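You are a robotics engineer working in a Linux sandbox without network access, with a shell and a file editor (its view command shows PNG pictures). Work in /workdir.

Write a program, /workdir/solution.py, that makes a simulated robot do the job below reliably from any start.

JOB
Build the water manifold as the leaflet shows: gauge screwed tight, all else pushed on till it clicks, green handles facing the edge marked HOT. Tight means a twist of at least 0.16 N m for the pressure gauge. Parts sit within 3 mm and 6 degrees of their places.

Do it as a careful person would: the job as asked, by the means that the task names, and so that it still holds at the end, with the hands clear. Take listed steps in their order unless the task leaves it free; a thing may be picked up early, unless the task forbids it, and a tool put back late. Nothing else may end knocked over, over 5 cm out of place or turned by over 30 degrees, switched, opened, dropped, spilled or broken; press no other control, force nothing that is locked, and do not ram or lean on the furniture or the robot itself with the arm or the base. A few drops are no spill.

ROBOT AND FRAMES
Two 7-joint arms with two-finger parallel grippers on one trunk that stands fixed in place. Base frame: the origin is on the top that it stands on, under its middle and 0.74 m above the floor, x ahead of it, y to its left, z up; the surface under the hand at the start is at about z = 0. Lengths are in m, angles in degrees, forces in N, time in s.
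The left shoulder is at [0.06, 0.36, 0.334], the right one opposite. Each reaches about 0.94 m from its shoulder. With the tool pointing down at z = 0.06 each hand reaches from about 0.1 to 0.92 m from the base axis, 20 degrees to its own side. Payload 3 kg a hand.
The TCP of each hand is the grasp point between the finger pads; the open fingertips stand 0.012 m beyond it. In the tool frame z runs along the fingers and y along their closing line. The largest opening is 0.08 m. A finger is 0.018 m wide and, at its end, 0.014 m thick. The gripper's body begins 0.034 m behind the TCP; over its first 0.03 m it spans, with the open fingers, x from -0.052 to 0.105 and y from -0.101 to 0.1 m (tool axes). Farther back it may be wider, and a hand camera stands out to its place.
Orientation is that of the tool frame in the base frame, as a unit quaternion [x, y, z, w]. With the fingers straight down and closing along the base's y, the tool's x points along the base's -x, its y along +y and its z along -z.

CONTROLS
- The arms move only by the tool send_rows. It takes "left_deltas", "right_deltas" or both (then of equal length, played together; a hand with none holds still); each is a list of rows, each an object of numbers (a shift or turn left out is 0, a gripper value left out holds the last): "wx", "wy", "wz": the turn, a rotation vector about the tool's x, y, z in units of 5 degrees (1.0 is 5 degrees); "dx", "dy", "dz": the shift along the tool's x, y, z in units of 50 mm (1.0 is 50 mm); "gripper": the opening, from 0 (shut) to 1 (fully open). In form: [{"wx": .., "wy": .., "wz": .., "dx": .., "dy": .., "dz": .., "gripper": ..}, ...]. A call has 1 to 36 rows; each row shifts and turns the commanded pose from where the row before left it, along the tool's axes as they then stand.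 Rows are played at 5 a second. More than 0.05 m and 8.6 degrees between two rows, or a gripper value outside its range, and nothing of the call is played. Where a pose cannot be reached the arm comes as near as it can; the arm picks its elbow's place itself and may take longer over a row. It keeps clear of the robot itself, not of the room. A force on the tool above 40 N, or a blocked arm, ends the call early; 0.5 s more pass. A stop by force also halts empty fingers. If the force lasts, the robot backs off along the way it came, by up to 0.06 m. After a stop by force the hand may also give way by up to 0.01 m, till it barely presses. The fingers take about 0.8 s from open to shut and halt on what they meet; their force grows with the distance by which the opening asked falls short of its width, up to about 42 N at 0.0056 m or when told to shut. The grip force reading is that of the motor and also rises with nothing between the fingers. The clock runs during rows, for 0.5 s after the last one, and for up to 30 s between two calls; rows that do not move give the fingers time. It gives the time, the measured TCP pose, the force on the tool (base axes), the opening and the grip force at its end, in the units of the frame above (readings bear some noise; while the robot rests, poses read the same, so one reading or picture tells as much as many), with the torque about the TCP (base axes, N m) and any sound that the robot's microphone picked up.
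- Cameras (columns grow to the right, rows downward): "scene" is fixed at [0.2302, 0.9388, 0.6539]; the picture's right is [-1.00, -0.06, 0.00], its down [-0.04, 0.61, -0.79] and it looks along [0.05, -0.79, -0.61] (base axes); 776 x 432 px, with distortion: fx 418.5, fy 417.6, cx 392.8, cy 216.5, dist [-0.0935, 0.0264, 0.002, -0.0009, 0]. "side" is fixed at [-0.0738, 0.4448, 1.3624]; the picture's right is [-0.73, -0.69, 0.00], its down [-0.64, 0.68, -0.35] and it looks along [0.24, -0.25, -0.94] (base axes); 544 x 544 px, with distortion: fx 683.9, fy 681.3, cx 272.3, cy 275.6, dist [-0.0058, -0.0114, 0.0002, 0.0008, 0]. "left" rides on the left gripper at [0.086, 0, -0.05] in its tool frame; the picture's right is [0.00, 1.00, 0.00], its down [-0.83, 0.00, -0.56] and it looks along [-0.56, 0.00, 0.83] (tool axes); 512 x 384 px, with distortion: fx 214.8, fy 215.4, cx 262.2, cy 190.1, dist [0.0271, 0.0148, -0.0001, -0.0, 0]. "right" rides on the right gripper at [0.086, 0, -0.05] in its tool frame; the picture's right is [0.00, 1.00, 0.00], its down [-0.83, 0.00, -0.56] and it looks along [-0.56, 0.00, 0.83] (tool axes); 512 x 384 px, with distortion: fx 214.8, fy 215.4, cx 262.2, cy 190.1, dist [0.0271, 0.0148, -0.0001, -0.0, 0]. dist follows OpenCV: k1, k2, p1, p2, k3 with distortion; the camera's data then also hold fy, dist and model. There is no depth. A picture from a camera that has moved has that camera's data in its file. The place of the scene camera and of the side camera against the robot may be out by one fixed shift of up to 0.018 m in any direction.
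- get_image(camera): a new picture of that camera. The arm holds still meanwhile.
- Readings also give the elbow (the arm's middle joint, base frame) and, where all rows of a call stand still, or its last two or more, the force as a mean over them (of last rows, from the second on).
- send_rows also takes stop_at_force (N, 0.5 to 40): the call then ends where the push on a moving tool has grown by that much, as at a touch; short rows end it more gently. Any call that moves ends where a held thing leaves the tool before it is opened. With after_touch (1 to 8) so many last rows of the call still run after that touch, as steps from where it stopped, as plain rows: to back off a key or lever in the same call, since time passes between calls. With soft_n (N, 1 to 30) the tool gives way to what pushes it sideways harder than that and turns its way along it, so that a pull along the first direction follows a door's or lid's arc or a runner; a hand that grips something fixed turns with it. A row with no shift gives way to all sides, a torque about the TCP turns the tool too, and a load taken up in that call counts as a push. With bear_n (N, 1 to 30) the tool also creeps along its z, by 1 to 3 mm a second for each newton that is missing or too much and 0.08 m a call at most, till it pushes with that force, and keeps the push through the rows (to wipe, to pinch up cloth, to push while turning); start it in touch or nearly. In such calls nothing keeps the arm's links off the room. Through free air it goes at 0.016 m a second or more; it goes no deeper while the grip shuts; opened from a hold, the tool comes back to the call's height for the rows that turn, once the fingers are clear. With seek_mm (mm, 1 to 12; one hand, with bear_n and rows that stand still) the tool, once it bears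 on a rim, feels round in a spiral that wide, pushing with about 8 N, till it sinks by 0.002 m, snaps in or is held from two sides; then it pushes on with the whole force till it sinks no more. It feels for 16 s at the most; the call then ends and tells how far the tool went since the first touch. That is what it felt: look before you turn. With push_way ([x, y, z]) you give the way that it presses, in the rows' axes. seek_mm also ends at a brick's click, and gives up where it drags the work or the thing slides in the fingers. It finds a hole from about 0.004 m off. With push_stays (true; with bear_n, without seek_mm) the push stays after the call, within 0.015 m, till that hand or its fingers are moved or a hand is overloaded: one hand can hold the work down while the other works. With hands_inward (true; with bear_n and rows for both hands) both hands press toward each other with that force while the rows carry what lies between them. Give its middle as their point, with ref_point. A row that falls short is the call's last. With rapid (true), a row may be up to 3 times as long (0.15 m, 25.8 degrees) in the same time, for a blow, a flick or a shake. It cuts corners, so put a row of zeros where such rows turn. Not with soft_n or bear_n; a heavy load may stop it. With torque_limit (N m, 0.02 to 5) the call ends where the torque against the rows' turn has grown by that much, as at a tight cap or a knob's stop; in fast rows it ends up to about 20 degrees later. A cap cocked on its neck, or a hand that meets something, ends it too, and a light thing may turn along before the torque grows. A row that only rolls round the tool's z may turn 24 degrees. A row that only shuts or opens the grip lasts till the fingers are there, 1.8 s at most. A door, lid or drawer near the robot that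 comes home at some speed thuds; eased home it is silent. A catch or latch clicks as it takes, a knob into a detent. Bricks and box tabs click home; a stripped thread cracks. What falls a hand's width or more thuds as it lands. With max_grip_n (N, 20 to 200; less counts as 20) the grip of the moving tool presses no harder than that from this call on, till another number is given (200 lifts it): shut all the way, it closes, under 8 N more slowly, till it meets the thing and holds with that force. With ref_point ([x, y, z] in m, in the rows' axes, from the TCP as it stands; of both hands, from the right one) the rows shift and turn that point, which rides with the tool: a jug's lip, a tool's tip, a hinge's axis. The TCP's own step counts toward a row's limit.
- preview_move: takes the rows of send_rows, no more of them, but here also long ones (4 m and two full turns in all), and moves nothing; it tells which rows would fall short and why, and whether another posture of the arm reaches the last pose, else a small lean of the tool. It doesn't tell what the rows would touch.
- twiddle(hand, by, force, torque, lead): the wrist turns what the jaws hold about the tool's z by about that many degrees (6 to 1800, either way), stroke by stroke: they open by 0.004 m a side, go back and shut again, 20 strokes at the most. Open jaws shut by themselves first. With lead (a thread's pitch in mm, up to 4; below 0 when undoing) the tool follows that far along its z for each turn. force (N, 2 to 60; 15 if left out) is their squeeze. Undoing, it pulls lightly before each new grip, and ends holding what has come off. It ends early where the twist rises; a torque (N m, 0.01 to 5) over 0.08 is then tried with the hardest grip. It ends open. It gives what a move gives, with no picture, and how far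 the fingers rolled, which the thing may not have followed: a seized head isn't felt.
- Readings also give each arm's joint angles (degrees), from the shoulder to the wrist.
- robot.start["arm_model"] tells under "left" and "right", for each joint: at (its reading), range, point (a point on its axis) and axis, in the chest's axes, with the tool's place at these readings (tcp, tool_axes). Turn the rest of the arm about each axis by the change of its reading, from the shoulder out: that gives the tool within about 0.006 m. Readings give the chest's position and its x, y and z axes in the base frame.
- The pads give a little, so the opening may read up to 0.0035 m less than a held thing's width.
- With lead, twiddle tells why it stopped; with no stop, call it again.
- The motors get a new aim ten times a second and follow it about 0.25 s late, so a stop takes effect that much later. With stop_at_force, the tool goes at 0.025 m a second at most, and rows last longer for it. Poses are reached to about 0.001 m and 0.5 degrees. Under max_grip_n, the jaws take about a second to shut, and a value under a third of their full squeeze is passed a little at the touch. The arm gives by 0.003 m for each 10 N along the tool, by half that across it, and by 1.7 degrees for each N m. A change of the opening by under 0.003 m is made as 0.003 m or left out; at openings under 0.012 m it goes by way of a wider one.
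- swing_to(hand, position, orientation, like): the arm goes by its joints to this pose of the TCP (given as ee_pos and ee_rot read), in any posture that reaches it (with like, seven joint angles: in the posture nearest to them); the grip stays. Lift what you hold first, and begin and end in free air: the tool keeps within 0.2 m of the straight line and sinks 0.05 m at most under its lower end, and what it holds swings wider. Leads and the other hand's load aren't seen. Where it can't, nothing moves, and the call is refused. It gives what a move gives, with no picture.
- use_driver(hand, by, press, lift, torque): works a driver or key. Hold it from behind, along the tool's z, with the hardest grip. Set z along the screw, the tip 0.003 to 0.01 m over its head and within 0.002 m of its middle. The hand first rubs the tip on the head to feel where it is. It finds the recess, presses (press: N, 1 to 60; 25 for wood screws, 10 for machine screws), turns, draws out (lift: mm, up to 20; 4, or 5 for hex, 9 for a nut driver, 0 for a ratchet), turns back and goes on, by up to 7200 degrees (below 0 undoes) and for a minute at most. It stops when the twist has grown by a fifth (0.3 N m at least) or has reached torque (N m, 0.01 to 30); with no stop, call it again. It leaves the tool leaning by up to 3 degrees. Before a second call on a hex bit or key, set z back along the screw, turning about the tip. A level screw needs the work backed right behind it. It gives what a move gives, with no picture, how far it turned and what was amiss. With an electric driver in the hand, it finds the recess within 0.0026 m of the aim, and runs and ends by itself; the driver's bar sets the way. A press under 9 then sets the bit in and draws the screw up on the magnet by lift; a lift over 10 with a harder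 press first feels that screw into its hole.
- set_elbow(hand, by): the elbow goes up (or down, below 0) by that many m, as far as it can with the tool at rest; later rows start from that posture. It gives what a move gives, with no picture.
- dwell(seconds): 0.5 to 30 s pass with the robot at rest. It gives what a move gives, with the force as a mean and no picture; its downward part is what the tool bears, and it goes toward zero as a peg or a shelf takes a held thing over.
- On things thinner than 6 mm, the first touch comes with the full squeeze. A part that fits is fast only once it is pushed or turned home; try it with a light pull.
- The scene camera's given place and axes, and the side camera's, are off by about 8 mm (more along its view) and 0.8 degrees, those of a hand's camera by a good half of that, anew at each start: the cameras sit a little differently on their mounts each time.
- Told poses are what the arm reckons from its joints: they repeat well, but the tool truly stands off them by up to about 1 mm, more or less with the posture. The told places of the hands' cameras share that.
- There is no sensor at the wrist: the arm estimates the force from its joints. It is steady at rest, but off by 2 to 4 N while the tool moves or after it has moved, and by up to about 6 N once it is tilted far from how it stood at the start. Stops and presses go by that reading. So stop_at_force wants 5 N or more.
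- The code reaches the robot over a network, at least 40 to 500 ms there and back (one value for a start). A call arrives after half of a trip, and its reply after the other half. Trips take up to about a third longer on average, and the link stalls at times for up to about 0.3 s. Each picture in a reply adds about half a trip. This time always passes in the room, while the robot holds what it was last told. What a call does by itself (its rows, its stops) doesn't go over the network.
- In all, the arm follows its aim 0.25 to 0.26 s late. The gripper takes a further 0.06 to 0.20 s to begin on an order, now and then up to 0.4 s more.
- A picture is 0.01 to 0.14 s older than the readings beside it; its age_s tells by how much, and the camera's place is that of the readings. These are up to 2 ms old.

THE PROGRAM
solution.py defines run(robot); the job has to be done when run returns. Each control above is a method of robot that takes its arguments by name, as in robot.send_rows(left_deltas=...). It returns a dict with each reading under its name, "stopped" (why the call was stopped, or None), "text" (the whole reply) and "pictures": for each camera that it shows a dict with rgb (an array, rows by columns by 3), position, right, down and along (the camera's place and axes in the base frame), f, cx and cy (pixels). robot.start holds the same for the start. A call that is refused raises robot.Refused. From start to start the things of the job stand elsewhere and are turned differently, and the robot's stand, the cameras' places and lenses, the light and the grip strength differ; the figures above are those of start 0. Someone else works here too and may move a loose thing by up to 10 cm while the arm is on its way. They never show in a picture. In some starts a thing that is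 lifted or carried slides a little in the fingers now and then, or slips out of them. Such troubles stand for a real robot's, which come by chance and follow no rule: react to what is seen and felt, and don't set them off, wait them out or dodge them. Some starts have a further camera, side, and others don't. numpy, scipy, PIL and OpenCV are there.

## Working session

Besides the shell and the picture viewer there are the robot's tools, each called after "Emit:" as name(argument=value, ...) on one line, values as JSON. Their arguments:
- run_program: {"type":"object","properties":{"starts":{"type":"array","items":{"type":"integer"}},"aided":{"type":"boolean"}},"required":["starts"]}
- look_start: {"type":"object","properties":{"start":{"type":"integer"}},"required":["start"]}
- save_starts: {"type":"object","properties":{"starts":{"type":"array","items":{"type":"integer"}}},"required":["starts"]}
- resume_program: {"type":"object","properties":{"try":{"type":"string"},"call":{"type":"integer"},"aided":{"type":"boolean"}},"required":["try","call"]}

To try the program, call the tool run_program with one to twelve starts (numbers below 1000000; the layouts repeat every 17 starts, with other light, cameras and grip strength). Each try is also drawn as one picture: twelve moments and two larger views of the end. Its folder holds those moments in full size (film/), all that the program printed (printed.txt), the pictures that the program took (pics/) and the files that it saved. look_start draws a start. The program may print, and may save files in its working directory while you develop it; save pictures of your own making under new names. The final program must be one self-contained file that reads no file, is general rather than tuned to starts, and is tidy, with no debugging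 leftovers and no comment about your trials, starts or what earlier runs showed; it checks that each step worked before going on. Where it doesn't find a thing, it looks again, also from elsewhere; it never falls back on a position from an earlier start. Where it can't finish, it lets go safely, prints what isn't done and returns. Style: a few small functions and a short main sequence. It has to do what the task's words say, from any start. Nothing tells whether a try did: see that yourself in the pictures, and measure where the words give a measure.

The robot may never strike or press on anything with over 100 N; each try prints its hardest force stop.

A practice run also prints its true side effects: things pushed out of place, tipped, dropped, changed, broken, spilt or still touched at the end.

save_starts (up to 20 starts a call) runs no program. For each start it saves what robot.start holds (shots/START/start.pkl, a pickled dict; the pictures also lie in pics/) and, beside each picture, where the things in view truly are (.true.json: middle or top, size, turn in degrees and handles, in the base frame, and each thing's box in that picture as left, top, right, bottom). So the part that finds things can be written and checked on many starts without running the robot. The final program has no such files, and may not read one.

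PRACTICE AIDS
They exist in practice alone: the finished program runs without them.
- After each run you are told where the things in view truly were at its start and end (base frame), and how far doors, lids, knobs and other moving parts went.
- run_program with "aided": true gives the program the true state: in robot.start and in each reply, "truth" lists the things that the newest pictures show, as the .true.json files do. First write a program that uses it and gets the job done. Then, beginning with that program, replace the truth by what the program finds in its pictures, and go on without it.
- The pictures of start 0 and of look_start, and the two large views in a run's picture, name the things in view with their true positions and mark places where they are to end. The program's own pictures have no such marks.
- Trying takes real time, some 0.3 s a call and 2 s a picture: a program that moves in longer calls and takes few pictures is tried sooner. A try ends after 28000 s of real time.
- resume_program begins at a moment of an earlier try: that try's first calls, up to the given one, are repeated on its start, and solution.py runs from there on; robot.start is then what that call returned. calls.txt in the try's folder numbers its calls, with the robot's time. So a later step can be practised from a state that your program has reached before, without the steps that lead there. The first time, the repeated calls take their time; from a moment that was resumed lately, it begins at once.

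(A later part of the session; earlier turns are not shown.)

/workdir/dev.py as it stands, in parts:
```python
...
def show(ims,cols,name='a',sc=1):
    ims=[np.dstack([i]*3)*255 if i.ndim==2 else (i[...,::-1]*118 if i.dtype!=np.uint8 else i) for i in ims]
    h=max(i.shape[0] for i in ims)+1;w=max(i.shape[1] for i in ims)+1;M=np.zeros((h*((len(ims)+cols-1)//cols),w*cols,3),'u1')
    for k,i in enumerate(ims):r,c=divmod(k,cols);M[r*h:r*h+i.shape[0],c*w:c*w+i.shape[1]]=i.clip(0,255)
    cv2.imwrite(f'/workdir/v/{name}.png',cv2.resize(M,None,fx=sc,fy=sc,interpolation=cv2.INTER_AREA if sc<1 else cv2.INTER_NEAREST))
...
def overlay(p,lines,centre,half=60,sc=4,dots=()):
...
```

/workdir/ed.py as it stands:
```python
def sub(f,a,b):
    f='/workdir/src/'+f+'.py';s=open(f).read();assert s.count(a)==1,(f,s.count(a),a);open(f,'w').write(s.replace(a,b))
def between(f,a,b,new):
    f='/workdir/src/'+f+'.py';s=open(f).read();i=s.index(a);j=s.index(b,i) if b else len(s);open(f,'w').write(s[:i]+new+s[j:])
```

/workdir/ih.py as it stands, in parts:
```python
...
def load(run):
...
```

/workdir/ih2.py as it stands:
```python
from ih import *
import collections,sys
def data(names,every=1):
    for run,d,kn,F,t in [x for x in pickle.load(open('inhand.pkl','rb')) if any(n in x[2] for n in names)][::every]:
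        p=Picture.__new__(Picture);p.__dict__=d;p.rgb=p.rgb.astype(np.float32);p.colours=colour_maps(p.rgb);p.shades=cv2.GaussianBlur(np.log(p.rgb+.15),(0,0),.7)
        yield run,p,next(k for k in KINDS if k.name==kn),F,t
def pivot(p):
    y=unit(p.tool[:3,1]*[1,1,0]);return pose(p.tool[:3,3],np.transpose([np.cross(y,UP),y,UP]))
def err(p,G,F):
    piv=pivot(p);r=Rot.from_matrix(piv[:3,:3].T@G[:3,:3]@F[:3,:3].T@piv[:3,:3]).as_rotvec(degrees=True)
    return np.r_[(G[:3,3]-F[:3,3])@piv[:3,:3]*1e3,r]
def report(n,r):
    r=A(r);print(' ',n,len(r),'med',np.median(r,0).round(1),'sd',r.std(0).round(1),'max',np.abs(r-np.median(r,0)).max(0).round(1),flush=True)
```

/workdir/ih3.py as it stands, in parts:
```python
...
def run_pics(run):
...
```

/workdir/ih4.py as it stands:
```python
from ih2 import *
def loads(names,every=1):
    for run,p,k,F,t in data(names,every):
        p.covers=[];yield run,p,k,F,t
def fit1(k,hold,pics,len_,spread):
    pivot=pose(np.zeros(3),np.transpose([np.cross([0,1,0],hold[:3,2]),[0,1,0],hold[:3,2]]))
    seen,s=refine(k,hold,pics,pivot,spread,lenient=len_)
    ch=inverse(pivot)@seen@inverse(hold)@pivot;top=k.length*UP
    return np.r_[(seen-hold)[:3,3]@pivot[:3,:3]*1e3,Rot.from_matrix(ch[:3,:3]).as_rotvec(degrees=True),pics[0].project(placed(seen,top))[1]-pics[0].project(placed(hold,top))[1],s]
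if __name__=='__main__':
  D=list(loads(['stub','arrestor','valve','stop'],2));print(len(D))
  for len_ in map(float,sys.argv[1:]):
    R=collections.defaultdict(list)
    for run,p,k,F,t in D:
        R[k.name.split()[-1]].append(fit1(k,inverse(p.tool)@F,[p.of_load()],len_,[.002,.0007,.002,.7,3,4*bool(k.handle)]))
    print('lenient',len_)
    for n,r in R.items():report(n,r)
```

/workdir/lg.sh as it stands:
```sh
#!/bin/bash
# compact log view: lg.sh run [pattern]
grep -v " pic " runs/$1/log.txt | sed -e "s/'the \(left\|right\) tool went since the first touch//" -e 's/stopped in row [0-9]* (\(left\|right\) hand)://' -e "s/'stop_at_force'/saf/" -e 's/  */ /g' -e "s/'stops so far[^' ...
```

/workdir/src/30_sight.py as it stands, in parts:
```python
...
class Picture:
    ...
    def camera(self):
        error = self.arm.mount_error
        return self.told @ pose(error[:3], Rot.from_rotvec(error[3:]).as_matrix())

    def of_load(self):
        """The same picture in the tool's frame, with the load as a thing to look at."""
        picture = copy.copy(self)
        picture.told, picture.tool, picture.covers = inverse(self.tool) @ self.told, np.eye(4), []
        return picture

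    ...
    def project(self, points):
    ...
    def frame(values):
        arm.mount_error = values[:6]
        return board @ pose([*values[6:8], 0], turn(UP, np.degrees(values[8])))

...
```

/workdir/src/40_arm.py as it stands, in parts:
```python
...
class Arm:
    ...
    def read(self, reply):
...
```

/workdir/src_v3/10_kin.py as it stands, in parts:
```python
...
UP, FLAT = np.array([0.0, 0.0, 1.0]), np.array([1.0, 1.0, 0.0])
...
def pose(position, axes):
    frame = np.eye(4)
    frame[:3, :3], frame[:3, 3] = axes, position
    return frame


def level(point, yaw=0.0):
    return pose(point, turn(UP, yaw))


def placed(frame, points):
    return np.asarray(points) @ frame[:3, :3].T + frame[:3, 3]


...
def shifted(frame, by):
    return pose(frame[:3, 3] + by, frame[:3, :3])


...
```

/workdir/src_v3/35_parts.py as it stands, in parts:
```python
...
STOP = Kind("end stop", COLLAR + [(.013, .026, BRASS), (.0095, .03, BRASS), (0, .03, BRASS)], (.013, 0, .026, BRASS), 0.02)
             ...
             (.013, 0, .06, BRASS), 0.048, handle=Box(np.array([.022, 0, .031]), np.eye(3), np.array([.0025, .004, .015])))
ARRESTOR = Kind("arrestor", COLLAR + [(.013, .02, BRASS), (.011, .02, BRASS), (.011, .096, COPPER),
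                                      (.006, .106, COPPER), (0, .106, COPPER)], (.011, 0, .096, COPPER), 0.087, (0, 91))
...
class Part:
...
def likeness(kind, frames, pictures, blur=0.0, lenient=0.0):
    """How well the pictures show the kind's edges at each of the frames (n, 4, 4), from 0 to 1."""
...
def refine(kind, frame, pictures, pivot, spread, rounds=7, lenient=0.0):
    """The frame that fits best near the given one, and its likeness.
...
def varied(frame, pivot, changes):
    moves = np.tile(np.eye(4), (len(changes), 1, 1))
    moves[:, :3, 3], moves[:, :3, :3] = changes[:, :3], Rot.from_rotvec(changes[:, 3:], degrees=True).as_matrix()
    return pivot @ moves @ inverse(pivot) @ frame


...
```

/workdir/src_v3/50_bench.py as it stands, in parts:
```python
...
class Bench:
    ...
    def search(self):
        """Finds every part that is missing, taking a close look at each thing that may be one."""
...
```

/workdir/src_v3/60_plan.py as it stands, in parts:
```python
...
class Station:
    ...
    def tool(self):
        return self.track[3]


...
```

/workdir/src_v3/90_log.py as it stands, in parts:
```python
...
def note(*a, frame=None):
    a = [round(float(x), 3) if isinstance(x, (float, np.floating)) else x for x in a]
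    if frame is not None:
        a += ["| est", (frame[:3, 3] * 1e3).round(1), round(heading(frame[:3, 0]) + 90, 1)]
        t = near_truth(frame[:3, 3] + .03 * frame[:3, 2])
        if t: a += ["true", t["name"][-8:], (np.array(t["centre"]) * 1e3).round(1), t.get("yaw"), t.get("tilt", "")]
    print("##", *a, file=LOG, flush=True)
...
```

View /workdir/v/a.png

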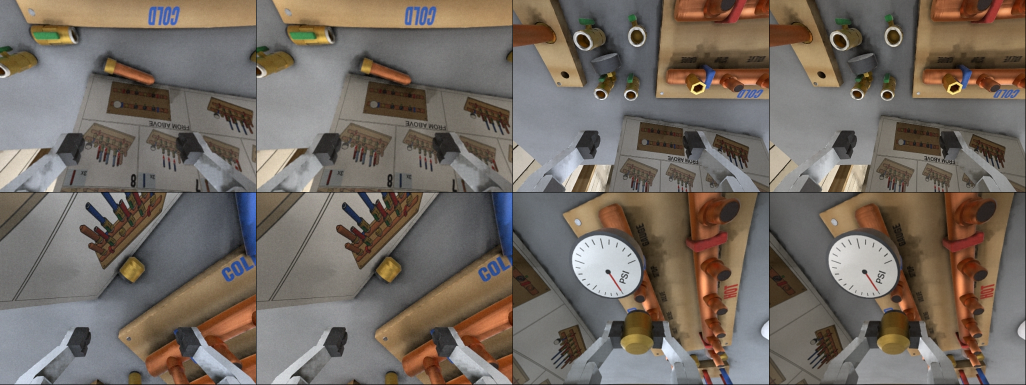

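```bash
cd /workdir && for r in 018_start0 018_start4 017_start36 017_start7 017_start9 017_start8; do echo $r; grep -v " pic " runs/$r/log.txt | python -c "
import sys,re
L=sys.stdin.read().split('\n');o=[]
for i,l in enumerate(L):
    if l.startswith('## fit'):nm=l.split()[3][:4]
    if l.startswith('## pushed'):
        g=lambda s:[[float(x) for x in m.split()] for m in re.findall(r'\[([-\d. ]+)\]',s)[:2]]
        try:
            a,b=g(L[i-1]),g(L[i+1]);o.append('%s %s dz%.1f F%.0f up%.1f F%.0f'%(nm,l.split()[2][0],g(l)[0][2],a[1][2],b[0][2]-a[0][2],b[1][2]))
        except Exception as e:o.append('?')
print(' | '.join(o))"; done; ./lg.sh 018_start0 . 170 | sed -n 8,40p
```

```text
018_start0
end T dz21.0 F15 up0.0 F-9 | end T dz0.6 F30 up0.0 F-10
018_start4
end T dz0.1 F-1 up0.0 F-12 | end T dz0.0 F27 up0.0 F-8 | end T dz-0.0 F29 up0.0 F-9 | valv T dz-0.2 F15 up0.1 F-4 | valv T dz-0.1 F14 up0.0 F-4 | valv T dz-0.2 F18 up0.1 F-11 | valv T dz-2.5 F14 up0.0 F-7 | valv T dz0.0 F15 up0.1 F-6 | valv T dz-0.4 F17 up0.0 F-10 | arre F dz18.9 F16 up6.0 F-2 | arre T dz-0.4 F8 up0.1 F-16 | arre F dz18.5 F17 up5.5 F-1 | arre T dz-1.0 F17 up0.0 F-6
017_start36
on T dz-0.5 F0 up0.0 F-12 | stop T dz-0.2 F27 up0.0 F-7 | stop T dz-5.6 F30 up0.1 F-10 | stop T dz-1.3 F34 up0.0 F-11 | on T dz-1.2 F-0 up0.3 F-9 | on T dz-1.2 F2 up0.1 F-12 | on T dz0.8 F25 up0.0 F-10 | on T dz-0.1 F26 up0.0 F-8 | on T dz-0.2 F28 up0.0 F-9 | on T dz0.3 F0 up0.0 F-10 | on T dz0.1 F18 up0.0 F-9 | on T dz-1.0 F32 up0.1 F-8 | stub T dz-0.8 F31 up0.1 F-9 | stub T dz-0.7 F31 up0.2 F-8 | stub T dz-1.6 F1 up-0.2 F-12 | stub T dz-0.7 F1 up-0.1 F-10 | stub F dz18.5 F4 up2.7 F-1
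017_start7

017_start9
on T dz0.1 F-1 up0.0 F-13 | stop T dz-0.3 F29 up0.0 F-5 | stop T dz0.1 F0 up0.0 F-13 | stop T dz-0.5 F22 up0.0 F-6
017_start8
on T dz0.6 F-2 up0.0 F-15 | stop T dz0.3 F1 up0.0 F-10 | stop T dz0.2 F23 up0.0 F-7 | on T dz-0.8 F0 up0.2 F-10 | on T dz0.1 F28 up0.1 F-6 | on T dz-0.1 F22 up0.1 F-7 | on T dz0.3 F29 up0.1 F-8 | on T dz-2.7 F24 up-0.6 F-12 | on T dz0.3 F-3 up0.0 F-13 | on T dz0.3 F23 up0.0 F-7 | on T dz-0.9 F30 up0.2 F-11 | stub T dz-1.1 F30 up0.0 F-10 | stub T dz-1.2 F31 up0.2 F-9 | stub T dz-0.6 F-0 up0.1 F-10 | stub T dz-0.9 F30 up0.1 F-10 | stub T dz-1.3 F29 up0.3 F-9
50 send l g0.00 t96 [ 371.3 -193.9 46.1] F [-0.6 -1.7 0.7] w 0.0492 42.0 
51 send l {saf: 12} t99 [ 370.7 -193.6 101.3] F [ 0. -1.7 -0.4] w 0.0492 42.3 
## fit left gauge on cold port 6
57 send l {saf: 12} t106 [363.5 46.1 129.2] F [2.1 0.4 0.1] w 0.0492 41.7 
## load gauge foot [ 1. 0.3 -0.4] mid [ 1.1 0.3 -0.4] rot [-0.2 0.2 0. ]
59 send l {saf: 12} t108 [363.5 46. 121.1] F [ 0.3 -1.1 -1.2] w 0.0492 42.5 
60 send l {saf: 6} t110 [363.1 45.8 111.8] F [-2.3 1.1 -0.4] w 0.0492 41.5 [' FORCE']
61 send l {'bear_n': 8, 'seek_mm': 4} t115 [363.1 45.8 111.8] F [-1.6 1.3 0. ] w 0.0492 41.7 [: [0.0, 0.0, 0.0]', ' it sank and bears again, or is held from two sides']
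62 twid l {'by': 720, 'lead': 1.4, 'torque': 0.28} t160 [363.2 45.8 109.6] F [-2.4 -1.4 -0.3] w 0.0742 0.0 ['fingers rolled: 720.0', 'strokes: 5']
63 twid l {'by': 720, 'lead': 1.4, 'torque': 0.28} t225 [363.1 45.2 107.1] F [-2.2 -0.2 -0.3] w 0.0746 0.1 ['fingers rolled: 674.0', 'strokes: 6', 'stopped: the twist at 
64 send l g0.93 t226 [363.2 45.3 107.2] F [-2.2 -0.1 -0.4] w 0.0746 0.0 
65 send l {saf: 24} t228 [363.3 45.6 147.3] F [-0.3 -3.1 0.4] w 0.0746 0.0 
66 send l g0.52 t231 [363.2 45.5 147.1] F [-0.1 -3. 0.4] w 0.0415 0.0 
## hover end stop 0.35 [0.468 0.411 0. ] | est [468.4 411.5 0. ] 90.0
71 send l t238 [468.1 411.2 90.4] F [-0.6 -3.1 -1.4] w 0.0415 0.0 
72 send l {saf: 12} t242 [468.1 411.6 20.2] F [-0.6 -2.8 0.5] w 0.0415 0.0 
73 send l g0.00 t243 [468.1 411.6 20.1] F [-0.4 -2.5 0.5] w 0.0262 41.9 
74 send l {saf: 12} t247 [468. 411.1 90.5] F [-2.7 -3.9 -0.5] w 0.0252 41.7 
## fit left end stop on cold port 5
83 send l {saf: 12} t261 [363.6 103.7 110.6] F [ 0.4 -3.4 -0.4] w 0.0252 42.4 
## load end stop SLID foot [-1.5 0.4 2.9] mid [0.2 0.2 2.8] rot [0.5 6.7 0. ]
85 send l {saf: 12} t263 [362.4 102.9 99.6] F [-3.2 -3.7 2.5] w 0.0252 42.0 
86 send l t264 [363.5 103.3 98.9] F [-7.4 -1.7 17.1] w 0.0252 42.3 
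87 send l t265 [363. 103.6 98.2] F [-3.3 -1.5 15.2] w 0.0252 41.8 ['heard: snap']
## pushed True [-0.077 0.388 20.956]
88 send l t266 [362.9 103.6 98.2] F [ 2.4 -2.2 -9. ] w 0.0252 41.9 
89 send l g0.52 t268 [363. 103.5 98.2] F [ 0. -2.3 0.5] w 0.0422 0.0 
90 send l {saf: 24} t270 [362.5 103.5 149.6] F [-1.2 -3.1 0.6] w 0.0422 0.1 
91 send l g0.52 t273 [362.6 103.4 149.9] F [-1.1 -3.2 0.7] w 0.0422 0.0 
## hover end stop 0.338 [0.266 0.434 0. ] | est [265.6 433.8 0. ] 90.0 true end stop [266. 434. 15.] -106.0 0
96 send l t280 [265.5 433.8 90.1] F [ 0.4 1.5 -0.1] w 0.0422 0.0 
97 send l {saf: 12} t284 [265.5 434. 20.5] F [-0.6 -0.2 1.1] w 0.0422 0.0 
98 send l g0.00 t286 [265.5 433.9 20.5] F [-0.8 -0.3 1.2] w 0.0259 41.4 
```

```bash
cd /workdir && cat > e2.py <<'EOF'
from ed import *
s=open('src/35_parts.py').read()
open('src/35_parts.py','w').write(s+'''

def has_slid(load, before, after):
    """Whether a load's top end has moved between two pictures of the hand that holds it."""
    top = placed(load.frame, load.kind.length * UP)
    middle, side = before.of_load().project(np.array([top, top + [0, min(load.kind.radius, 0.011), 0]]))
    half, reach = int(min(0.8 * norm(side - middle), 50)), 10

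    def patch(picture, size):
        edges = np.abs(cv2.Sobel(cv2.GaussianBlur(picture.shades.mean(2), (0, 0), 1), -1, 0, 1))
        return cv2.getRectSubPix(edges, (2 * size, 2 * size), np.round(middle - [0, half / 2]).tolist())

    _, match, _, at = cv2.minMaxLoc(cv2.matchTemplate(patch(after, half + reach), patch(before, half), cv2.TM_CCOEFF_NORMED))
    note("slide", load.kind.name, match, np.subtract(at, reach))
    return match < 0.35 or norm(np.subtract(at, reach)) > 1.5


def hold_seen(load, picture):
    """The frame, in the tool's, of a load that may have slid and tipped between the fingers."""
    kind, axis, pictures = load.kind, load.frame[:3, 2], [picture.of_load()]
    pivot = pose(np.zeros(3), np.transpose([np.cross([0, 1, 0], axis), [0, 1, 0], axis]))
    slides = itertools.product(np.linspace(-.006, .006, 7), [0], np.linspace(-.028, .004, 17), [0], range(-8, 9, 4), [0])
    frames = varied(load.frame, pivot, np.array(list(slides)))
    rough = frames[likeness(kind, frames, pictures, 0.001, lenient=LEN).argmax()]
    return refine(kind, rough, pictures, pivot, [.0015, .0005, .0015, .5, 2, 4 * bool(kind.handle)], lenient=1)[0]
''')
EOF
python e2.py; cat > t4.py <<'EOF'
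from ih4 import *
import dev,ih3
dev.note=lambda *a,**k:None
def rep(k,hold,seen):
    pivot=pose(np.zeros(3),np.transpose([np.cross([0,1,0],hold[:3,2]),[0,1,0],hold[:3,2]]));ch=inverse(pivot)@seen@inverse(hold)@pivot
    return np.r_[(seen-hold)[:3,3]@pivot[:3,:3]*1e3,Rot.from_matrix(ch[:3,:3]).as_rotvec(degrees=True)]
D=list(loads(['stub','arrestor','valve','stop','gauge'],3));print(len(D))
big=[x for x in ih3.run_pics('018_start0') if x[0] is STOP][0]
for L in (0,.4,1):
    dev.LEN=L;print('LEN',L);R=collections.defaultdict(list)
    for run,p,k,F,t in D:
        hold=inverse(p.tool)@F;R[k.name.split()[-1]].append(rep(k,hold,hold_seen(Part(k,hold),p)))
    for n,r in R.items():report(n,r)
    for p in big[1]:
        hold=inverse(p.tool)@level(p.tool[:3,3]-.02*UP);hold=pose([0,0,.02],np.diag([-1.,1,-1]));print(' big',rep(STOP,hold,hold_seen(Part(STOP,hold),p)).round(1))
EOF
python t4.py
```

```text
62
LEN 0
  stop 6 med [-0.   0.3 -0.9  0.3  4.1  0. ] sd [3.8 0.7 3.4 0.8 4.6 0. ] max [6.4 1.7 7.3 1.3 7.1 0.1]
  valve 24 med [ 0.9 -0.  -4.2  0.1  1.9 -0.6] sd [3.4 0.6 2.6 0.5 3.8 1.5] max [12.   1.7  4.7  1.2 11.1  3.9]
  arrestor 8 med [-2.1  0.1  0.7 -0.  -0.1 -0. ] sd [2.5 1.  1.6 0.5 1.7 0. ] max [3.6 2.  4.1 1.2 4.  0. ]
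  stub 24 med [ 9.1 -0.1 -4.3 -0.4 -2.6  0. ] sd [3.1 0.5 3.3 0.4 1.9 0. ] max [ 6.   1.2 10.3  0.9  5.8  0.1]
 big [ 11.4   0.1  -1.3  -0.1 -12.8   0. ]
 big [10.2 -0.1 -1.7 -0.4 -9.2  0. ]
LEN 0.4
  stop 6 med [ 0.2  0.1 -2.1  0.3  8.  -0. ] sd [3.  0.6 3.1 0.6 4.1 0. ] max [6.3 1.4 7.3 1.  9.6 0.1]
  valve 24 med [ 0.4 -0.1 -4.8  0.1  2.5 -0. ] sd [2.4 0.6 3.  0.5 4.1 1.4] max [ 6.8  1.2  5.4  1.1 10.4  3.3]
  arrestor 8 med [-1.7  0.1  0.7 -0.  -0.5 -0. ] sd [2.4 1.  2.1 0.5 1.7 0. ] max [3.7 2.  4.6 1.2 4.4 0. ]
  stub 24 med [ 8.4 -0.3 -4.7 -0.4 -2.6  0. ] sd [2.6 0.5 2.6 0.5 2.  0. ] max [ 5.1  1.  10.6  1.   5.8  0.1]
 big [-2.2  2.4 -9.5  1.1  1.2  0. ]
 big [10.2 -0.1 -1.7 -0.4 -9.2  0. ]
LEN 1
  stop 6 med [-0.3  0.2 -0.9  0.2  4.6 -0. ] sd [3.  0.6 3.6 0.5 4.9 0. ] max [6.8 1.3 8.5 0.9 6.2 0. ]
  valve 24 med [-0.3 -0.1 -4.3  0.1  2.6 -0. ] sd [3.5 0.6 3.  0.6 4.4 1.7] max [11.9  1.2  5.7  1.6 10.7  4.2]
  arrestor 8 med [-3.4  0.   0.9 -0.  -0.  -0. ] sd [2.2 0.7 3.6 0.5 1.4 0. ] max [3.6 1.4 6.2 1.  3.8 0. ]
  stub 24 med [ 5.  -0.2 -2.6 -0.  -1.2  0. ] sd [3.2 0.6 2.1 0.6 1.4 0. ] max [6.4 1.6 5.6 1.3 3.  0. ]
 big [-6.9 -0.2 -8.4 -0.5  9.6 -0. ]
 big [-15.   -0.2  -5.7   0.3  13.7   0. ]
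```

```bash
cd /workdir && cat > t5.py <<'EOF'
from ih4 import *
import dev,ih3
L=[x for x in ih3.run_pics('018_start0') if x[0] is STOP]
ims=[]
for k,ps,l in L[:2]:
    for p in ps:
        ims.append(overlay(p,[],placed(p.tool,[0,0,.01]),95,2,dots=[]))
        q=p.of_load();
    for dz in (0,.021):
        F=p.tool@pose([0,0,.02+dz],np.diag([-1.,1,-1]));eye=((p.camera[:3,3]-F[:3,3])@F[:3,:3])[None];pt,inw,col,seen=k.edges(eye)
        ims.append(overlay(p,[],placed(p.tool,[0,0,.01]),95,2,dots=[(placed(F,pt[0][seen[0]]),(255,255,0))]))
show(ims,4,sc=.75)
EOF
python t5.py
```

```text
(no output)
```

View /workdir/v/a.png

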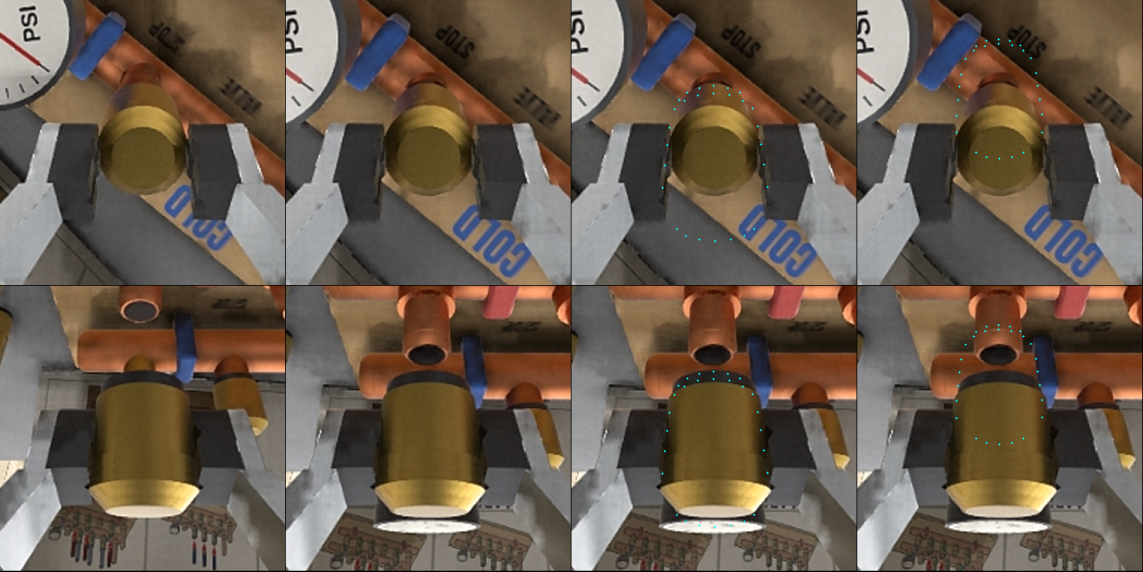

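```bash
cd /workdir && grep -H "TRUE" runs/*/log.txt | awk '{print}' | python -c "
import sys,re
for l in sys.stdin:
    m=re.search(r'TRUE \[([-\d. ]+)\](.*)',l)
    if m:
        v=[float(x) for x in m[1].split()]
        if max(map(abs,v))>1.5:print(l.strip()[5:190])
"; grep -n "## load\|## in hand\|## slid" runs/015_start2/log.txt runs/017_start36/log.txt | cut -c1-190 | head -50
```

```text
015_start2/log.txt:## load 0.289 [ 0.632 -0.475 -2.313] [-0.     2.072 -4.171] TRUE [ 0.9  2.8 -0. ] -29 [0.027, 0.038, 0.06] {'tilt': 0, 'foot_top_z': [0.0, 0.06]}
015_start2/log.txt:## load 0.321 [ 0.334 -0.43  -0.567] [ 0.    -1.455  2.834] TRUE [ 0.7  2.5 -0.2] -29 [0.027, 0.038, 0.06] {'tilt': 0, 'foot_top_z': [0.069, 0.129]}
015_start2/log.txt:## load 0.318 [-0.019 -0.615 -2.749] [ 0.     4.97  -8.936] TRUE [1.2 2.4 0.3] -29 [0.027, 0.038, 0.06] {'tilt': 0, 'foot_top_z': [0.109, 0.169]}
015_start2/log.txt:## load 0.349 [-1.07  -0.333 -1.208] [0.    2.729 4.634] TRUE [ 0.4  2.6 -0. ] -20 [0.027, 0.038, 0.06] {'tilt': 0, 'foot_top_z': [0.0, 0.06]}
015_start2/log.txt:## load 0.417 [-0.583 -0.132 -4.438] [ 0.    -3.995  2.408] TRUE [ 0.3  0.7 -4.6] 1 [0.027, 0.038, 0.06] {'tilt': 2, 'foot_top_z': [0.065, 0.126]}
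015_start2/log.txt:## load 0.382 [ 0.274 -0.479 -4.745] [ 0.    -3.892  1.969] TRUE [ 0.2  0.8 -4.3] 1 [0.027, 0.038, 0.06] {'tilt': 2, 'foot_top_z': [0.104, 0.165]}
015_start2/log.txt:## load 0.361 [-0.068 -1.184 -0.93 ] [-0.     0.619  0.   ] TRUE [-1.9 -1.2 -0. ]  [0.027, 0.027, 0.106] {'tilt': 1, 'foot_top_z': [0.0, 0.106]}
015_start2/log.txt:## load 0.317 [  2.015  -0.906 -11.618] [0.    2.783 0.   ] TRUE [ -1.4  -0.2 -12.9]  [0.027, 0.027, 0.106] {'tilt': 1, 'foot_top_z': [0.043, 0.149]}
015_start2/log.txt:## load 0.279 [  1.341  -1.308 -10.866] [0.    0.701 0.   ] TRUE [ -0.8  -0.8 -16.4]  [0.027, 0.027, 0.106] {'tilt': 1, 'foot_top_z': [0.093, 0.199]}
015_start3/log.txt:## load 0.375 [ 1.414  0.222 -0.283] [ 0.     0.481 -0.   ] TRUE [ 1.7 -0.6  0.1]  [0.027, 0.027, 0.106] {'tilt': 0, 'foot_top_z': [0.109, 0.215]}
015_start6/log.txt:## load 0.406 [ 1.1    0.724 -1.312] [-0.    -1.046 -1.302] TRUE [ 1.8  0.4 -0. ] -1 [0.027, 0.038, 0.06] {'tilt': 0, 'foot_top_z': [0.07, 0.13]}
015_start6/log.txt:## load 0.372 [ 1.521  0.334 -1.959] [ 0.    -0.704 -0.961] TRUE [1.6 0.5 0.1] -1 [0.027, 0.038, 0.06] {'tilt': 0, 'foot_top_z': [0.109, 0.169]}
015_start6/log.txt:## load 0.07 [ 1.815 -0.347  0.213] [-0.     2.339 -7.499] TRUE [-0.   2.6  0. ] -30 [0.027, 0.038, 0.06] {'tilt': 1, 'foot_top_z': [0.0, 0.061]}
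015_start6/log.txt:## load 0.328 [-0.688  0.255 -2.55 ] [ 0.    -1.893 -6.634] TRUE [0.9 2.1 0.2] -30 [0.027, 0.038, 0.06] {'tilt': 1, 'foot_top_z': [0.069, 0.131]}
015_start6/log.txt:## load 0.406 [-2.042 -0.032 -0.939] [ -0.     -2.139 -12.181] TRUE [0.  2.3 0.3] -30 [0.027, 0.038, 0.06] {'tilt': 1, 'foot_top_z': [0.109, 0.17]}
017_start12/log.txt:## load 0.333 [ 0.958  1.091 -2.008] [0.    0.35  1.335] TRUE [1.8 0.3 0. ] 0 tilt 1
017_start35/log.txt:## load 0.379 [-0.408 -0.281  0.991] [-0.     0.206  0.   ] TRUE [1.8 0.4 0. ]  tilt 0
017_start35/log.txt:## load 0.351 [-0.172 -0.047  0.457] [-0.    0.67  0.  ] TRUE [ 2.2  0.1 -0.2]  tilt 0
017_start35/log.txt:## load 0.363 [ 0.434 -0.418  0.621] [0.    0.025 0.   ] TRUE [1.9 0.1 0.2]  tilt 0
017_start35/log.txt:## load 0.344 [ 2.413 -0.717  0.07 ] [ 0.    -5.841 -0.   ] TRUE [ 2.   0.2 -0. ]  tilt 0
017_start35/log.txt:## load 0.4 [ 2.548 -0.333 -0.525] [ 0.    -6.472  0.   ] TRUE [ 1.6  0.5 -0. ]  tilt 0
017_start36/log.txt:## load 0.362 [ 1.618  0.483 -0.198] [ 0.    -5.989 -0.   ] TRUE [-0.1  1.7 -0.1]  tilt 0
017_start36/log.txt:## load 0.414 [ 2.939  0.552 -0.068] [ 0.    -6.628 -0.   ] TRUE [ 3.8 -0.1 -1. ]  tilt 3
017_start8/log.txt:## load 0.118 [-1.03   0.193  0.109] [ -0.    -12.641   9.224] TRUE [-0.2  2.6 -0. ] -30 tilt 1
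017_start8/log.txt:## load 0.347 [-1.131  0.591 -2.522] [ 0.     1.116 10.619] TRUE [-0.1  3.1 -0.5] -30 tilt 1
017_start8/log.txt:## load 0.408 [-0.967  0.328 -1.917] [ 0.    -1.958  9.556] TRUE [-0.4  2.9  0.4] -30 tilt 1
017_start9/log.txt:## load 0.355 [ 1.193  0.072 -1.955] [-0.     3.466  0.239] TRUE [ 2.  -0.9 -0. ] -1 tilt 0
017_start9/log.txt:## load 0.361 [ 1.024 -0.247 -0.92 ] [0.    1.904 0.765] TRUE [ 1.6 -1.  -0.3] -1 tilt 0
017_start9/log.txt:## load 0.371 [ 1.148 -0.223 -1.043] [ 0.     1.055 -0.602] TRUE [ 2.1 -1.  -0.5] -1 tilt 0
018_start0/log.txt:## load red stub SLID foot [-2.2 -0.2 -4.3] mid [-0.9 -0.3 -4.4] rot [0.1 1.5 0. ] TRUE [-2.  -1.1  0.6]  tilt 0
018_start4/log.txt:## load arrestor SLID foot [-4.3  1.5  0.5] mid [-1.5  1.1  0.4] rot [ 0.4  3.  -0. ] TRUE [ 1.6 -0.1  0.8]  tilt 0
runs/015_start2/log.txt:26:## load 0.34 [ 0.291 -1.    -0.539] [-0.   -0.92 -0.  ]
runs/015_start2/log.txt:29:## load 0.432 [-0.35  -1.152  0.087] [-0.    -1.863 -0.   ]
runs/015_start2/log.txt:31:## load 0.411 [ 0.299 -1.166  0.193] [-0.    -1.498 -0.   ]
runs/015_start2/log.txt:50:## load 0.308 [-0.626 -0.812  0.531] [ 0.    -1.046 -0.   ]
runs/015_start2/log.txt:53:## load 0.344 [-1.15  -1.006  1.664] [-0.     1.465 -0.   ]
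runs/015_start2/log.txt:55:## load 0.388 [ 1.246 -1.595 -1.462] [ 0.     1.647 -0.   ]
runs/015_start2/log.txt:73:## load 0.449 [0.26  0.035 0.606] [ 0.    -6.844 -0.   ] TRUE [-0.6 -0.1 -0. ]  [0.027, 0.027, 0.03] {'tilt': 0, 'foot_top_z': [0.0, 0.03]}
runs/015_start2/log.txt:76:## load 0.443 [ 0.124  0.219 -0.93 ] [-0.   -6.71 -0.  ] TRUE [-0.3 -0.2 -0.3]  [0.027, 0.027, 0.03] {'tilt': 0, 'foot_top_z': [0.07, 0.1]}
runs/015_start2/log.txt:78:## load 0.378 [-0.606 -0.506  0.972] [  0.   -10.36  -0.  ] TRUE [-0.7 -0.  -0.6]  [0.027, 0.027, 0.03] {'tilt': 0, 'foot_top_z': [0.109, 0.139]}
runs/015_start2/log.txt:96:## load 0.399 [ 0.602 -1.021 -1.182] [0.    2.537 0.   ] TRUE [-0.5 -0.4  0. ]  [0.027, 0.027, 0.03] {'tilt': 0, 'foot_top_z': [0.0, 0.03]}
runs/015_start2/log.txt:99:## load 0.413 [-0.256 -0.877 -0.609] [ 0.     2.471 -0.   ] TRUE [-0.2  0.   0.2]  [0.027, 0.027, 0.03] {'tilt': 0, 'foot_top_z': [0.07, 0.1]}
runs/015_start2/log.txt:103:## load 0.35 [-0.876  0.097  0.682] [ 0.    -1.942 -0.   ] TRUE [ 0.3 -0.1  0.3]  [0.027, 0.027, 0.03] {'tilt': 0, 'foot_top_z': [0.109, 0.139]}
runs/015_start2/log.txt:121:## load 0.289 [ 0.632 -0.475 -2.313] [-0.     2.072 -4.171] TRUE [ 0.9  2.8 -0. ] -29 [0.027, 0.038, 0.06] {'tilt': 0, 'foot_top_z': [0.0, 0.06]}
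runs/015_start2/log.txt:124:## load 0.321 [ 0.334 -0.43  -0.567] [ 0.    -1.455  2.834] TRUE [ 0.7  2.5 -0.2] -29 [0.027, 0.038, 0.06] {'tilt': 0, 'foot_top_z': [0.069, 0.129]}
runs/015_start2/log.txt:126:## load 0.318 [-0.019 -0.615 -2.749] [ 0.     4.97  -8.936] TRUE [1.2 2.4 0.3] -29 [0.027, 0.038, 0.06] {'tilt': 0, 'foot_top_z': [0.109, 0.169]}
runs/015_start2/log.txt:144:## load 0.379 [ 0.185 -1.274 -2.191] [ 0.     4.025 -2.326] TRUE [-0.1 -1.2  0. ] 1 [0.027, 0.038, 0.06] {'tilt': 1, 'foot_top_z': [0.0, 0.061]}
runs/015_start2/log.txt:147:## load 0.421 [ 0.534 -1.058 -1.144] [ 0.    -0.538 -2.028] TRUE [-0.1 -0.8 -0.3] 1 [0.027, 0.038, 0.06] {'tilt': 1, 'foot_top_z': [0.069, 0.13]}
runs/015_start2/log.txt:149:## load 0.381 [ 1.466 -0.882 -1.371] [ 0.    -0.819 -0.894] TRUE [ 1.  -0.6  0.7] 1 [0.027, 0.038, 0.06] {'tilt': 1, 'foot_top_z': [0.109, 0.17]}
runs/015_start2/log.txt:167:## load 0.369 [ 1.403 -0.996 -3.169] [-0.     1.09  -1.409] TRUE [-0.4 -0.8 -0. ] 0 [0.027, 0.038, 0.06] {'tilt': 0, 'foot_top_z': [0.0, 0.06]}
runs/015_start2/log.txt:170:## load 0.425 [ 0.582 -0.751 -1.342] [-0.    -0.118 -1.756] TRUE [-0.4 -0.1  0.7] 0 [0.027, 0.038, 0.06] {'tilt': 0, 'foot_top_z': [0.07, 0.13]}
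runs/015_start2/log.txt:172:## load 0.396 [ 1.024 -0.84  -1.363] [ 0.    -1.467 -0.989] TRUE [-0.4  0.1 -0.1] 0 [0.027, 0.038, 0.06] {'tilt': 0, 'foot_top_z': [0.109, 0.169]}
runs/015_start2/log.txt:190:## load 0.349 [-1.07  -0.333 -1.208] [0.    2.729 4.634] TRUE [ 0.4  2.6 -0. ] -20 [0.027, 0.038, 0.06] {'tilt': 0, 'foot_top_z': [0.0, 0.06]}
runs/015_start2/log.txt:193:## load 0.32 [-1.144 -0.461 -1.377] [-0.     2.547 -7.2  ] TRUE [0.5 1.5 0.3] -20 [0.027, 0.038, 0.06] {'tilt': 0, 'foot_top_z': [0.07, 0.13]}
runs/015_start2/log.txt:195:## load 0.376 [ 0.026 -1.237 -2.77 ] [0.    0.954 4.304] TRUE [ 0.8  1.2 -1.3] -16 [0.027, 0.038, 0.06] {'tilt': 1, 'foot_top_z': [0.107, 0.168]}
runs/015_start2/log.txt:213:## load 0.379 [-0.163 -0.611 -2.901] [-0.     3.489  0.69 ] TRUE [-0.1  0.3 -0. ] 0 [0.027, 0.038, 0.06] {'tilt': 1, 'foot_top_z': [0.0, 0.06]}
runs/015_start2/log.txt:216:## load 0.39 [ 0.065 -0.361 -2.932] [0.    1.182 0.458] TRUE [ 0.1  0.  -0.3] 0 [0.027, 0.038, 0.06] {'tilt': 1, 'foot_top_z': [0.07, 0.131]}
runs/015_start2/log.txt:218:## load 0.436 [ 0.495 -0.594 -1.852] [ 0.    -0.806  1.633] TRUE [ 0.7 -0.1  0.5] 0 [0.027, 0.038, 0.06] {'tilt': 1, 'foot_top_z': [0.109, 0.169]}
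runs/015_start2/log.txt:236:## load 0.389 [-0.045 -0.137 -1.014] [ 0.    -1.258  2.398] TRUE [ 0.2  0.6 -0. ] 1 [0.027, 0.038, 0.06] {'tilt': 0, 'foot_top_z': [0.0, 0.06]}
runs/015_start2/log.txt:239:## load 0.417 [-0.583 -0.132 -4.438] [ 0.    -3.995  2.408] TRUE [ 0.3  0.7 -4.6] 1 [0.027, 0.038, 0.06] {'tilt': 2, 'foot_top_z': [0.065, 0.126]}
runs/015_start2/log.txt:241:## load 0.382 [ 0.274 -0.479 -4.745] [ 0.    -3.892  1.969] TRUE [ 0.2  0.8 -4.3] 1 [0.027, 0.038, 0.06] {'tilt': 2, 'foot_top_z': [0.104, 0.165]}
runs/015_start2/log.txt:259:## load 0.361 [-0.068 -1.184 -0.93 ] [-0.     0.619  0.   ] TRUE [-1.9 -1.2 -0. ]  [0.027, 0.027, 0.106] {'tilt': 1, 'foot_top_z': [0.0, 0.106]}
runs/015_start2/log.txt:262:## load 0.317 [  2.015  -0.906 -11.618] [0.    2.783 0.   ] TRUE [ -1.4  -0.2 -12.9]  [0.027, 0.027, 0.106] {'tilt': 1, 'foot_top_z': [0.043, 0.149]}
runs/015_start2/log.txt:264:## load 0.279 [  1.341  -1.308 -10.866] [0.    0.701 0.   ] TRUE [ -0.8  -0.8 -16.4]  [0.027, 0.027, 0.106] {'tilt': 1, 'foot_top_z': [0.093, 0.199]}
runs/015_start2/log.txt:285:## load 0.343 [-1.249 -0.343  2.478] [ 0.    -1.243 -0.   ] TRUE [0.4 0.1 0. ]  [0.027, 0.027, 0.106] {'tilt': 0, 'foot_top_z': [0.0, 0.106]}
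runs/015_start2/log.txt:288:## load 0.392 [-0.929  0.112  1.125] [-0.     0.168  0.   ] TRUE [ 0.5 -0.1 -0.1]  [0.027, 0.027, 0.106] {'tilt': 0, 'foot_top_z': [0.055, 0.162]}
runs/015_start2/log.txt:293:## load 0.403 [-0.684  0.078  1.017] [-0.     0.098  0.   ] TRUE [ 0.7 -0.1  0.5]  [0.027, 0.027, 0.106] {'tilt': 0, 'foot_top_z': [0.109, 0.215]}
runs/015_start2/log.txt:314:## load 0.289 [ 1.482 -1.181 -0.232] [ 0.    -4.569 -0.   ] TRUE [ 0.2 -0.7  0. ]  [0.016, 0.016, 0.1] {'tilt': 0, 'foot_top_z': [0.0, 0.1]}
runs/015_start2/log.txt:317:## load 0.371 [ 1.855 -1.476 -0.208] [ 0.    -5.515 -0.   ] TRUE [-0.  -0.4  0. ]  [0.016, 0.016, 0.1] {'tilt': 0, 'foot_top_z': [0.055, 0.155]}
runs/015_start2/log.txt:321:## load 0.358 [ 2.661 -1.336  1.168] [-0.    -9.407  0.   ] TRUE [ 0.2 -0.4 -0.1]  [0.016, 0.016, 0.1] {'tilt': 0, 'foot_top_z': [0.15, 0.25]}
runs/015_start2/log.txt:341:## load 0.272 [ 2.53  -0.686 -1.467] [-0.    -3.034 -0.   ] TRUE [ 0.4  0.6 -0. ]  [0.016, 0.016, 0.1] {'tilt': 0, 'foot_top_z': [0.0, 0.1]}
runs/015_start2/log.txt:344:## load 0.369 [ 2.056 -0.997  0.115] [ 0.    -6.905 -0.   ] TRUE [ 0.4  0.4 -0.5]  [0.016, 0.016, 0.1] {'tilt': 0, 'foot_top_z': [0.055, 0.155]}
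runs/015_start2/log.txt:348:## load 0.35 [ 3.198 -0.767 -0.251] [-0.    -7.669  0.   ] TRUE [ 0.2 -0.5  0. ]  [0.016, 0.016, 0.1] {'tilt': 0, 'foot_top_z': [0.15, 0.25]}
runs/015_start2/log.txt:368:## load 0.347 [ 2.111 -1.51  -0.163] [ 0.   -6.05 -0.  ] TRUE [ 0.6 -0.5 -0. ]  [0.016, 0.016, 0.1] {'tilt': 0, 'foot_top_z': [0.0, 0.1]}
runs/015_start2/log.txt:371:## load 0.377 [ 1.811 -1.514 -0.025] [ 0.    -4.769 -0.   ] TRUE [ 0.1 -0.7  0.7]  [0.016, 0.016, 0.1] {'tilt': 0, 'foot_top_z': [0.055, 0.155]}
runs/015_start2/log.txt:376:## load 0.336 [ 2.125 -1.296  0.893] [ 0.    -7.587 -0.   ] TRUE [-0.2 -1.2  0.5]  [0.016, 0.016, 0.1] {'tilt': 0, 'foot_top_z': [0.15, 0.25]}
runs/015_start2/log.txt:396:## load 0.352 [ 2.279 -1.435 -0.486] [ 0.    -6.976  0.   ] TRUE [-0.3 -0.6 -0. ]  [0.016, 0.016, 0.1] {'tilt': 1, 'foot_top_z': [0.0, 0.1]}
runs/015_start2/log.txt:399:## load 0.409 [ 1.301 -1.581 -0.015] [ 0.    -5.425 -0.   ] TRUE [-0.2 -0.7  0.2]  [0.016, 0.016, 0.1] {'tilt': 1, 'foot_top_z': [0.055, 0.155]}
runs/015_start2/log.txt:402:## load 0.376 [ 1.708 -1.195 -0.429] [-0.    -5.553 -0.   ] TRUE [-0.5  0.1  0.2]  [0.016, 0.016, 0.1] {'tilt': 1, 'foot_top_z': [0.15, 0.25]}
runs/015_start2/log.txt:423:## load 0.341 [ 1.854 -0.242 -0.382] [ 0.    -4.973 -0.   ] TRUE [-0.2  1.1 -0. ]  [0.016, 0.016, 0.1] {'tilt': 0, 'foot_top_z': [0.0, 0.1]}
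runs/015_start2/log.txt:426:## load 0.37 [ 1.551 -0.243 -0.214] [-0.    -3.864  0.   ] TRUE [ 0.3  0.4 -0.1]  [0.016, 0.016, 0.1] {'tilt': 0, 'foot_top_z': [0.055, 0.155]}
```

```bash
cd /workdir && cat > t4.py <<'EOF'
from ih4 import *
import dev,ih3
dev.note=lambda *a,**k:None
D=list(loads(['stub','arrestor','valve','stop','gauge'],1));print(len(D))
big=[x for x in ih3.run_pics('018_start0') if x[0] is STOP][0]
S=np.arange(-.028,.0201,.0005)
def curve(k,hold,p,L,blur):
    fr=np.array([shifted(hold,s*hold[:3,2]) for s in S]);return likeness(k,fr,[p.of_load()],blur,L)
for L,blur,sm in ((0,0,1),(.4,0,1),(1,0,1),(.4,0,2),(1,0,2),(.4,.001,1)):
    print('LEN',L,blur,sm);R=collections.defaultdict(list)
    for run,p,k,F,t in D:
        hold=inverse(p.tool)@F;c=ndimage.gaussian_filter1d(curve(k,hold,p,L,blur),sm);R[k.name.split()[-1]].append(S[c.argmax()]*1e3)
    for n,r in R.items():print('  ',n,len(r),np.percentile(r,[0,5,25,50,75,95,100]).round(1))
    print('   big',[S[ndimage.gaussian_filter1d(curve(STOP,inverse(p.tool)@level(p.tool[:3,3]-.02*UP),p,L,blur),sm).argmax()].round(4) for p in big[1]])
EOF
python t4.py
```

```text
186
LEN 0 0 1
   stop 18 [-3.  -1.7 -1.  -0.5  0.4 20.  20. ]
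   valve 72 [-3.  -2.5 -1.5 -1.  -0.5  0.5  1.5]
   arrestor 24 [-3.5 -2.4 -1.  -0.5  0.   0.9  1. ]
   stub 72 [-3.5 -2.  -1.  -0.2  0.5 18.  20. ]
   big [np.float64(-0.001), np.float64(-0.001)]
LEN 0.4 0 1
   stop 18 [-3.  -1.7 -1.  -0.5  0.  20.  20. ]
   valve 72 [-3.  -2.5 -1.  -0.5 -0.4  0.5  1. ]
   arrestor 24 [-2.5 -1.9 -1.  -0.5  0.   0.9  1. ]
   stub 72 [-3.  -1.5 -0.5  0.   0.5  1.5  2. ]
   big [np.float64(-0.001), np.float64(-0.001)]
LEN 1 0 1
   stop 18 [-3.  -1.7 -1.  -0.5  0.   1.   1. ]
   valve 72 [-2.5 -1.5 -1.  -0.5  0.   0.5  1. ]
   arrestor 24 [-28.  -16.2  -3.2  -0.7   0.    0.5   1. ]
   stub 72 [-3.  -1.  -0.5  0.   0.6  1.7  2. ]
   big [np.float64(0.016), np.float64(-0.001)]
LEN 0.4 0 2
   stop 18 [-2.5 -1.6 -1.  -0.5  0.  20.  20. ]
   valve 72 [-3.  -2.2 -1.5 -1.  -0.5  0.5  1. ]
   arrestor 24 [-2.  -2.  -1.1 -0.5  0.   0.5  1. ]
   stub 72 [-3.  -1.5 -0.6  0.   0.5  1.5 20. ]
   big [np.float64(-0.0005), np.float64(-0.001)]
LEN 1 0 2
   stop 18 [-23.5  -5.6  -1.   -0.5   0.    1.    1. ]
   valve 72 [-3.  -1.7 -1.  -0.5 -0.5  0.5  0.5]
   arrestor 24 [-28.  -18.3  -8.2  -1.    0.    0.5   1. ]
   stub 72 [-3.  -1.  -0.5  0.   0.6  1.5 20. ]
   big [np.float64(0.016), np.float64(-0.0005)]
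LEN 0.4 0.001 1
   stop 18 [-3.  -1.7 -1.  -0.5  0.   3.9 20. ]
   valve 72 [-3.  -2.5 -1.  -0.7 -0.5  0.5  1. ]
   arrestor 24 [-2.5 -2.4 -1.1 -0.5  0.1  0.9  1. ]
   stub 72 [-3.  -1.5 -0.5  0.   0.5  1.   1.5]
   big [np.float64(-0.0205), np.float64(-0.0015)]
```

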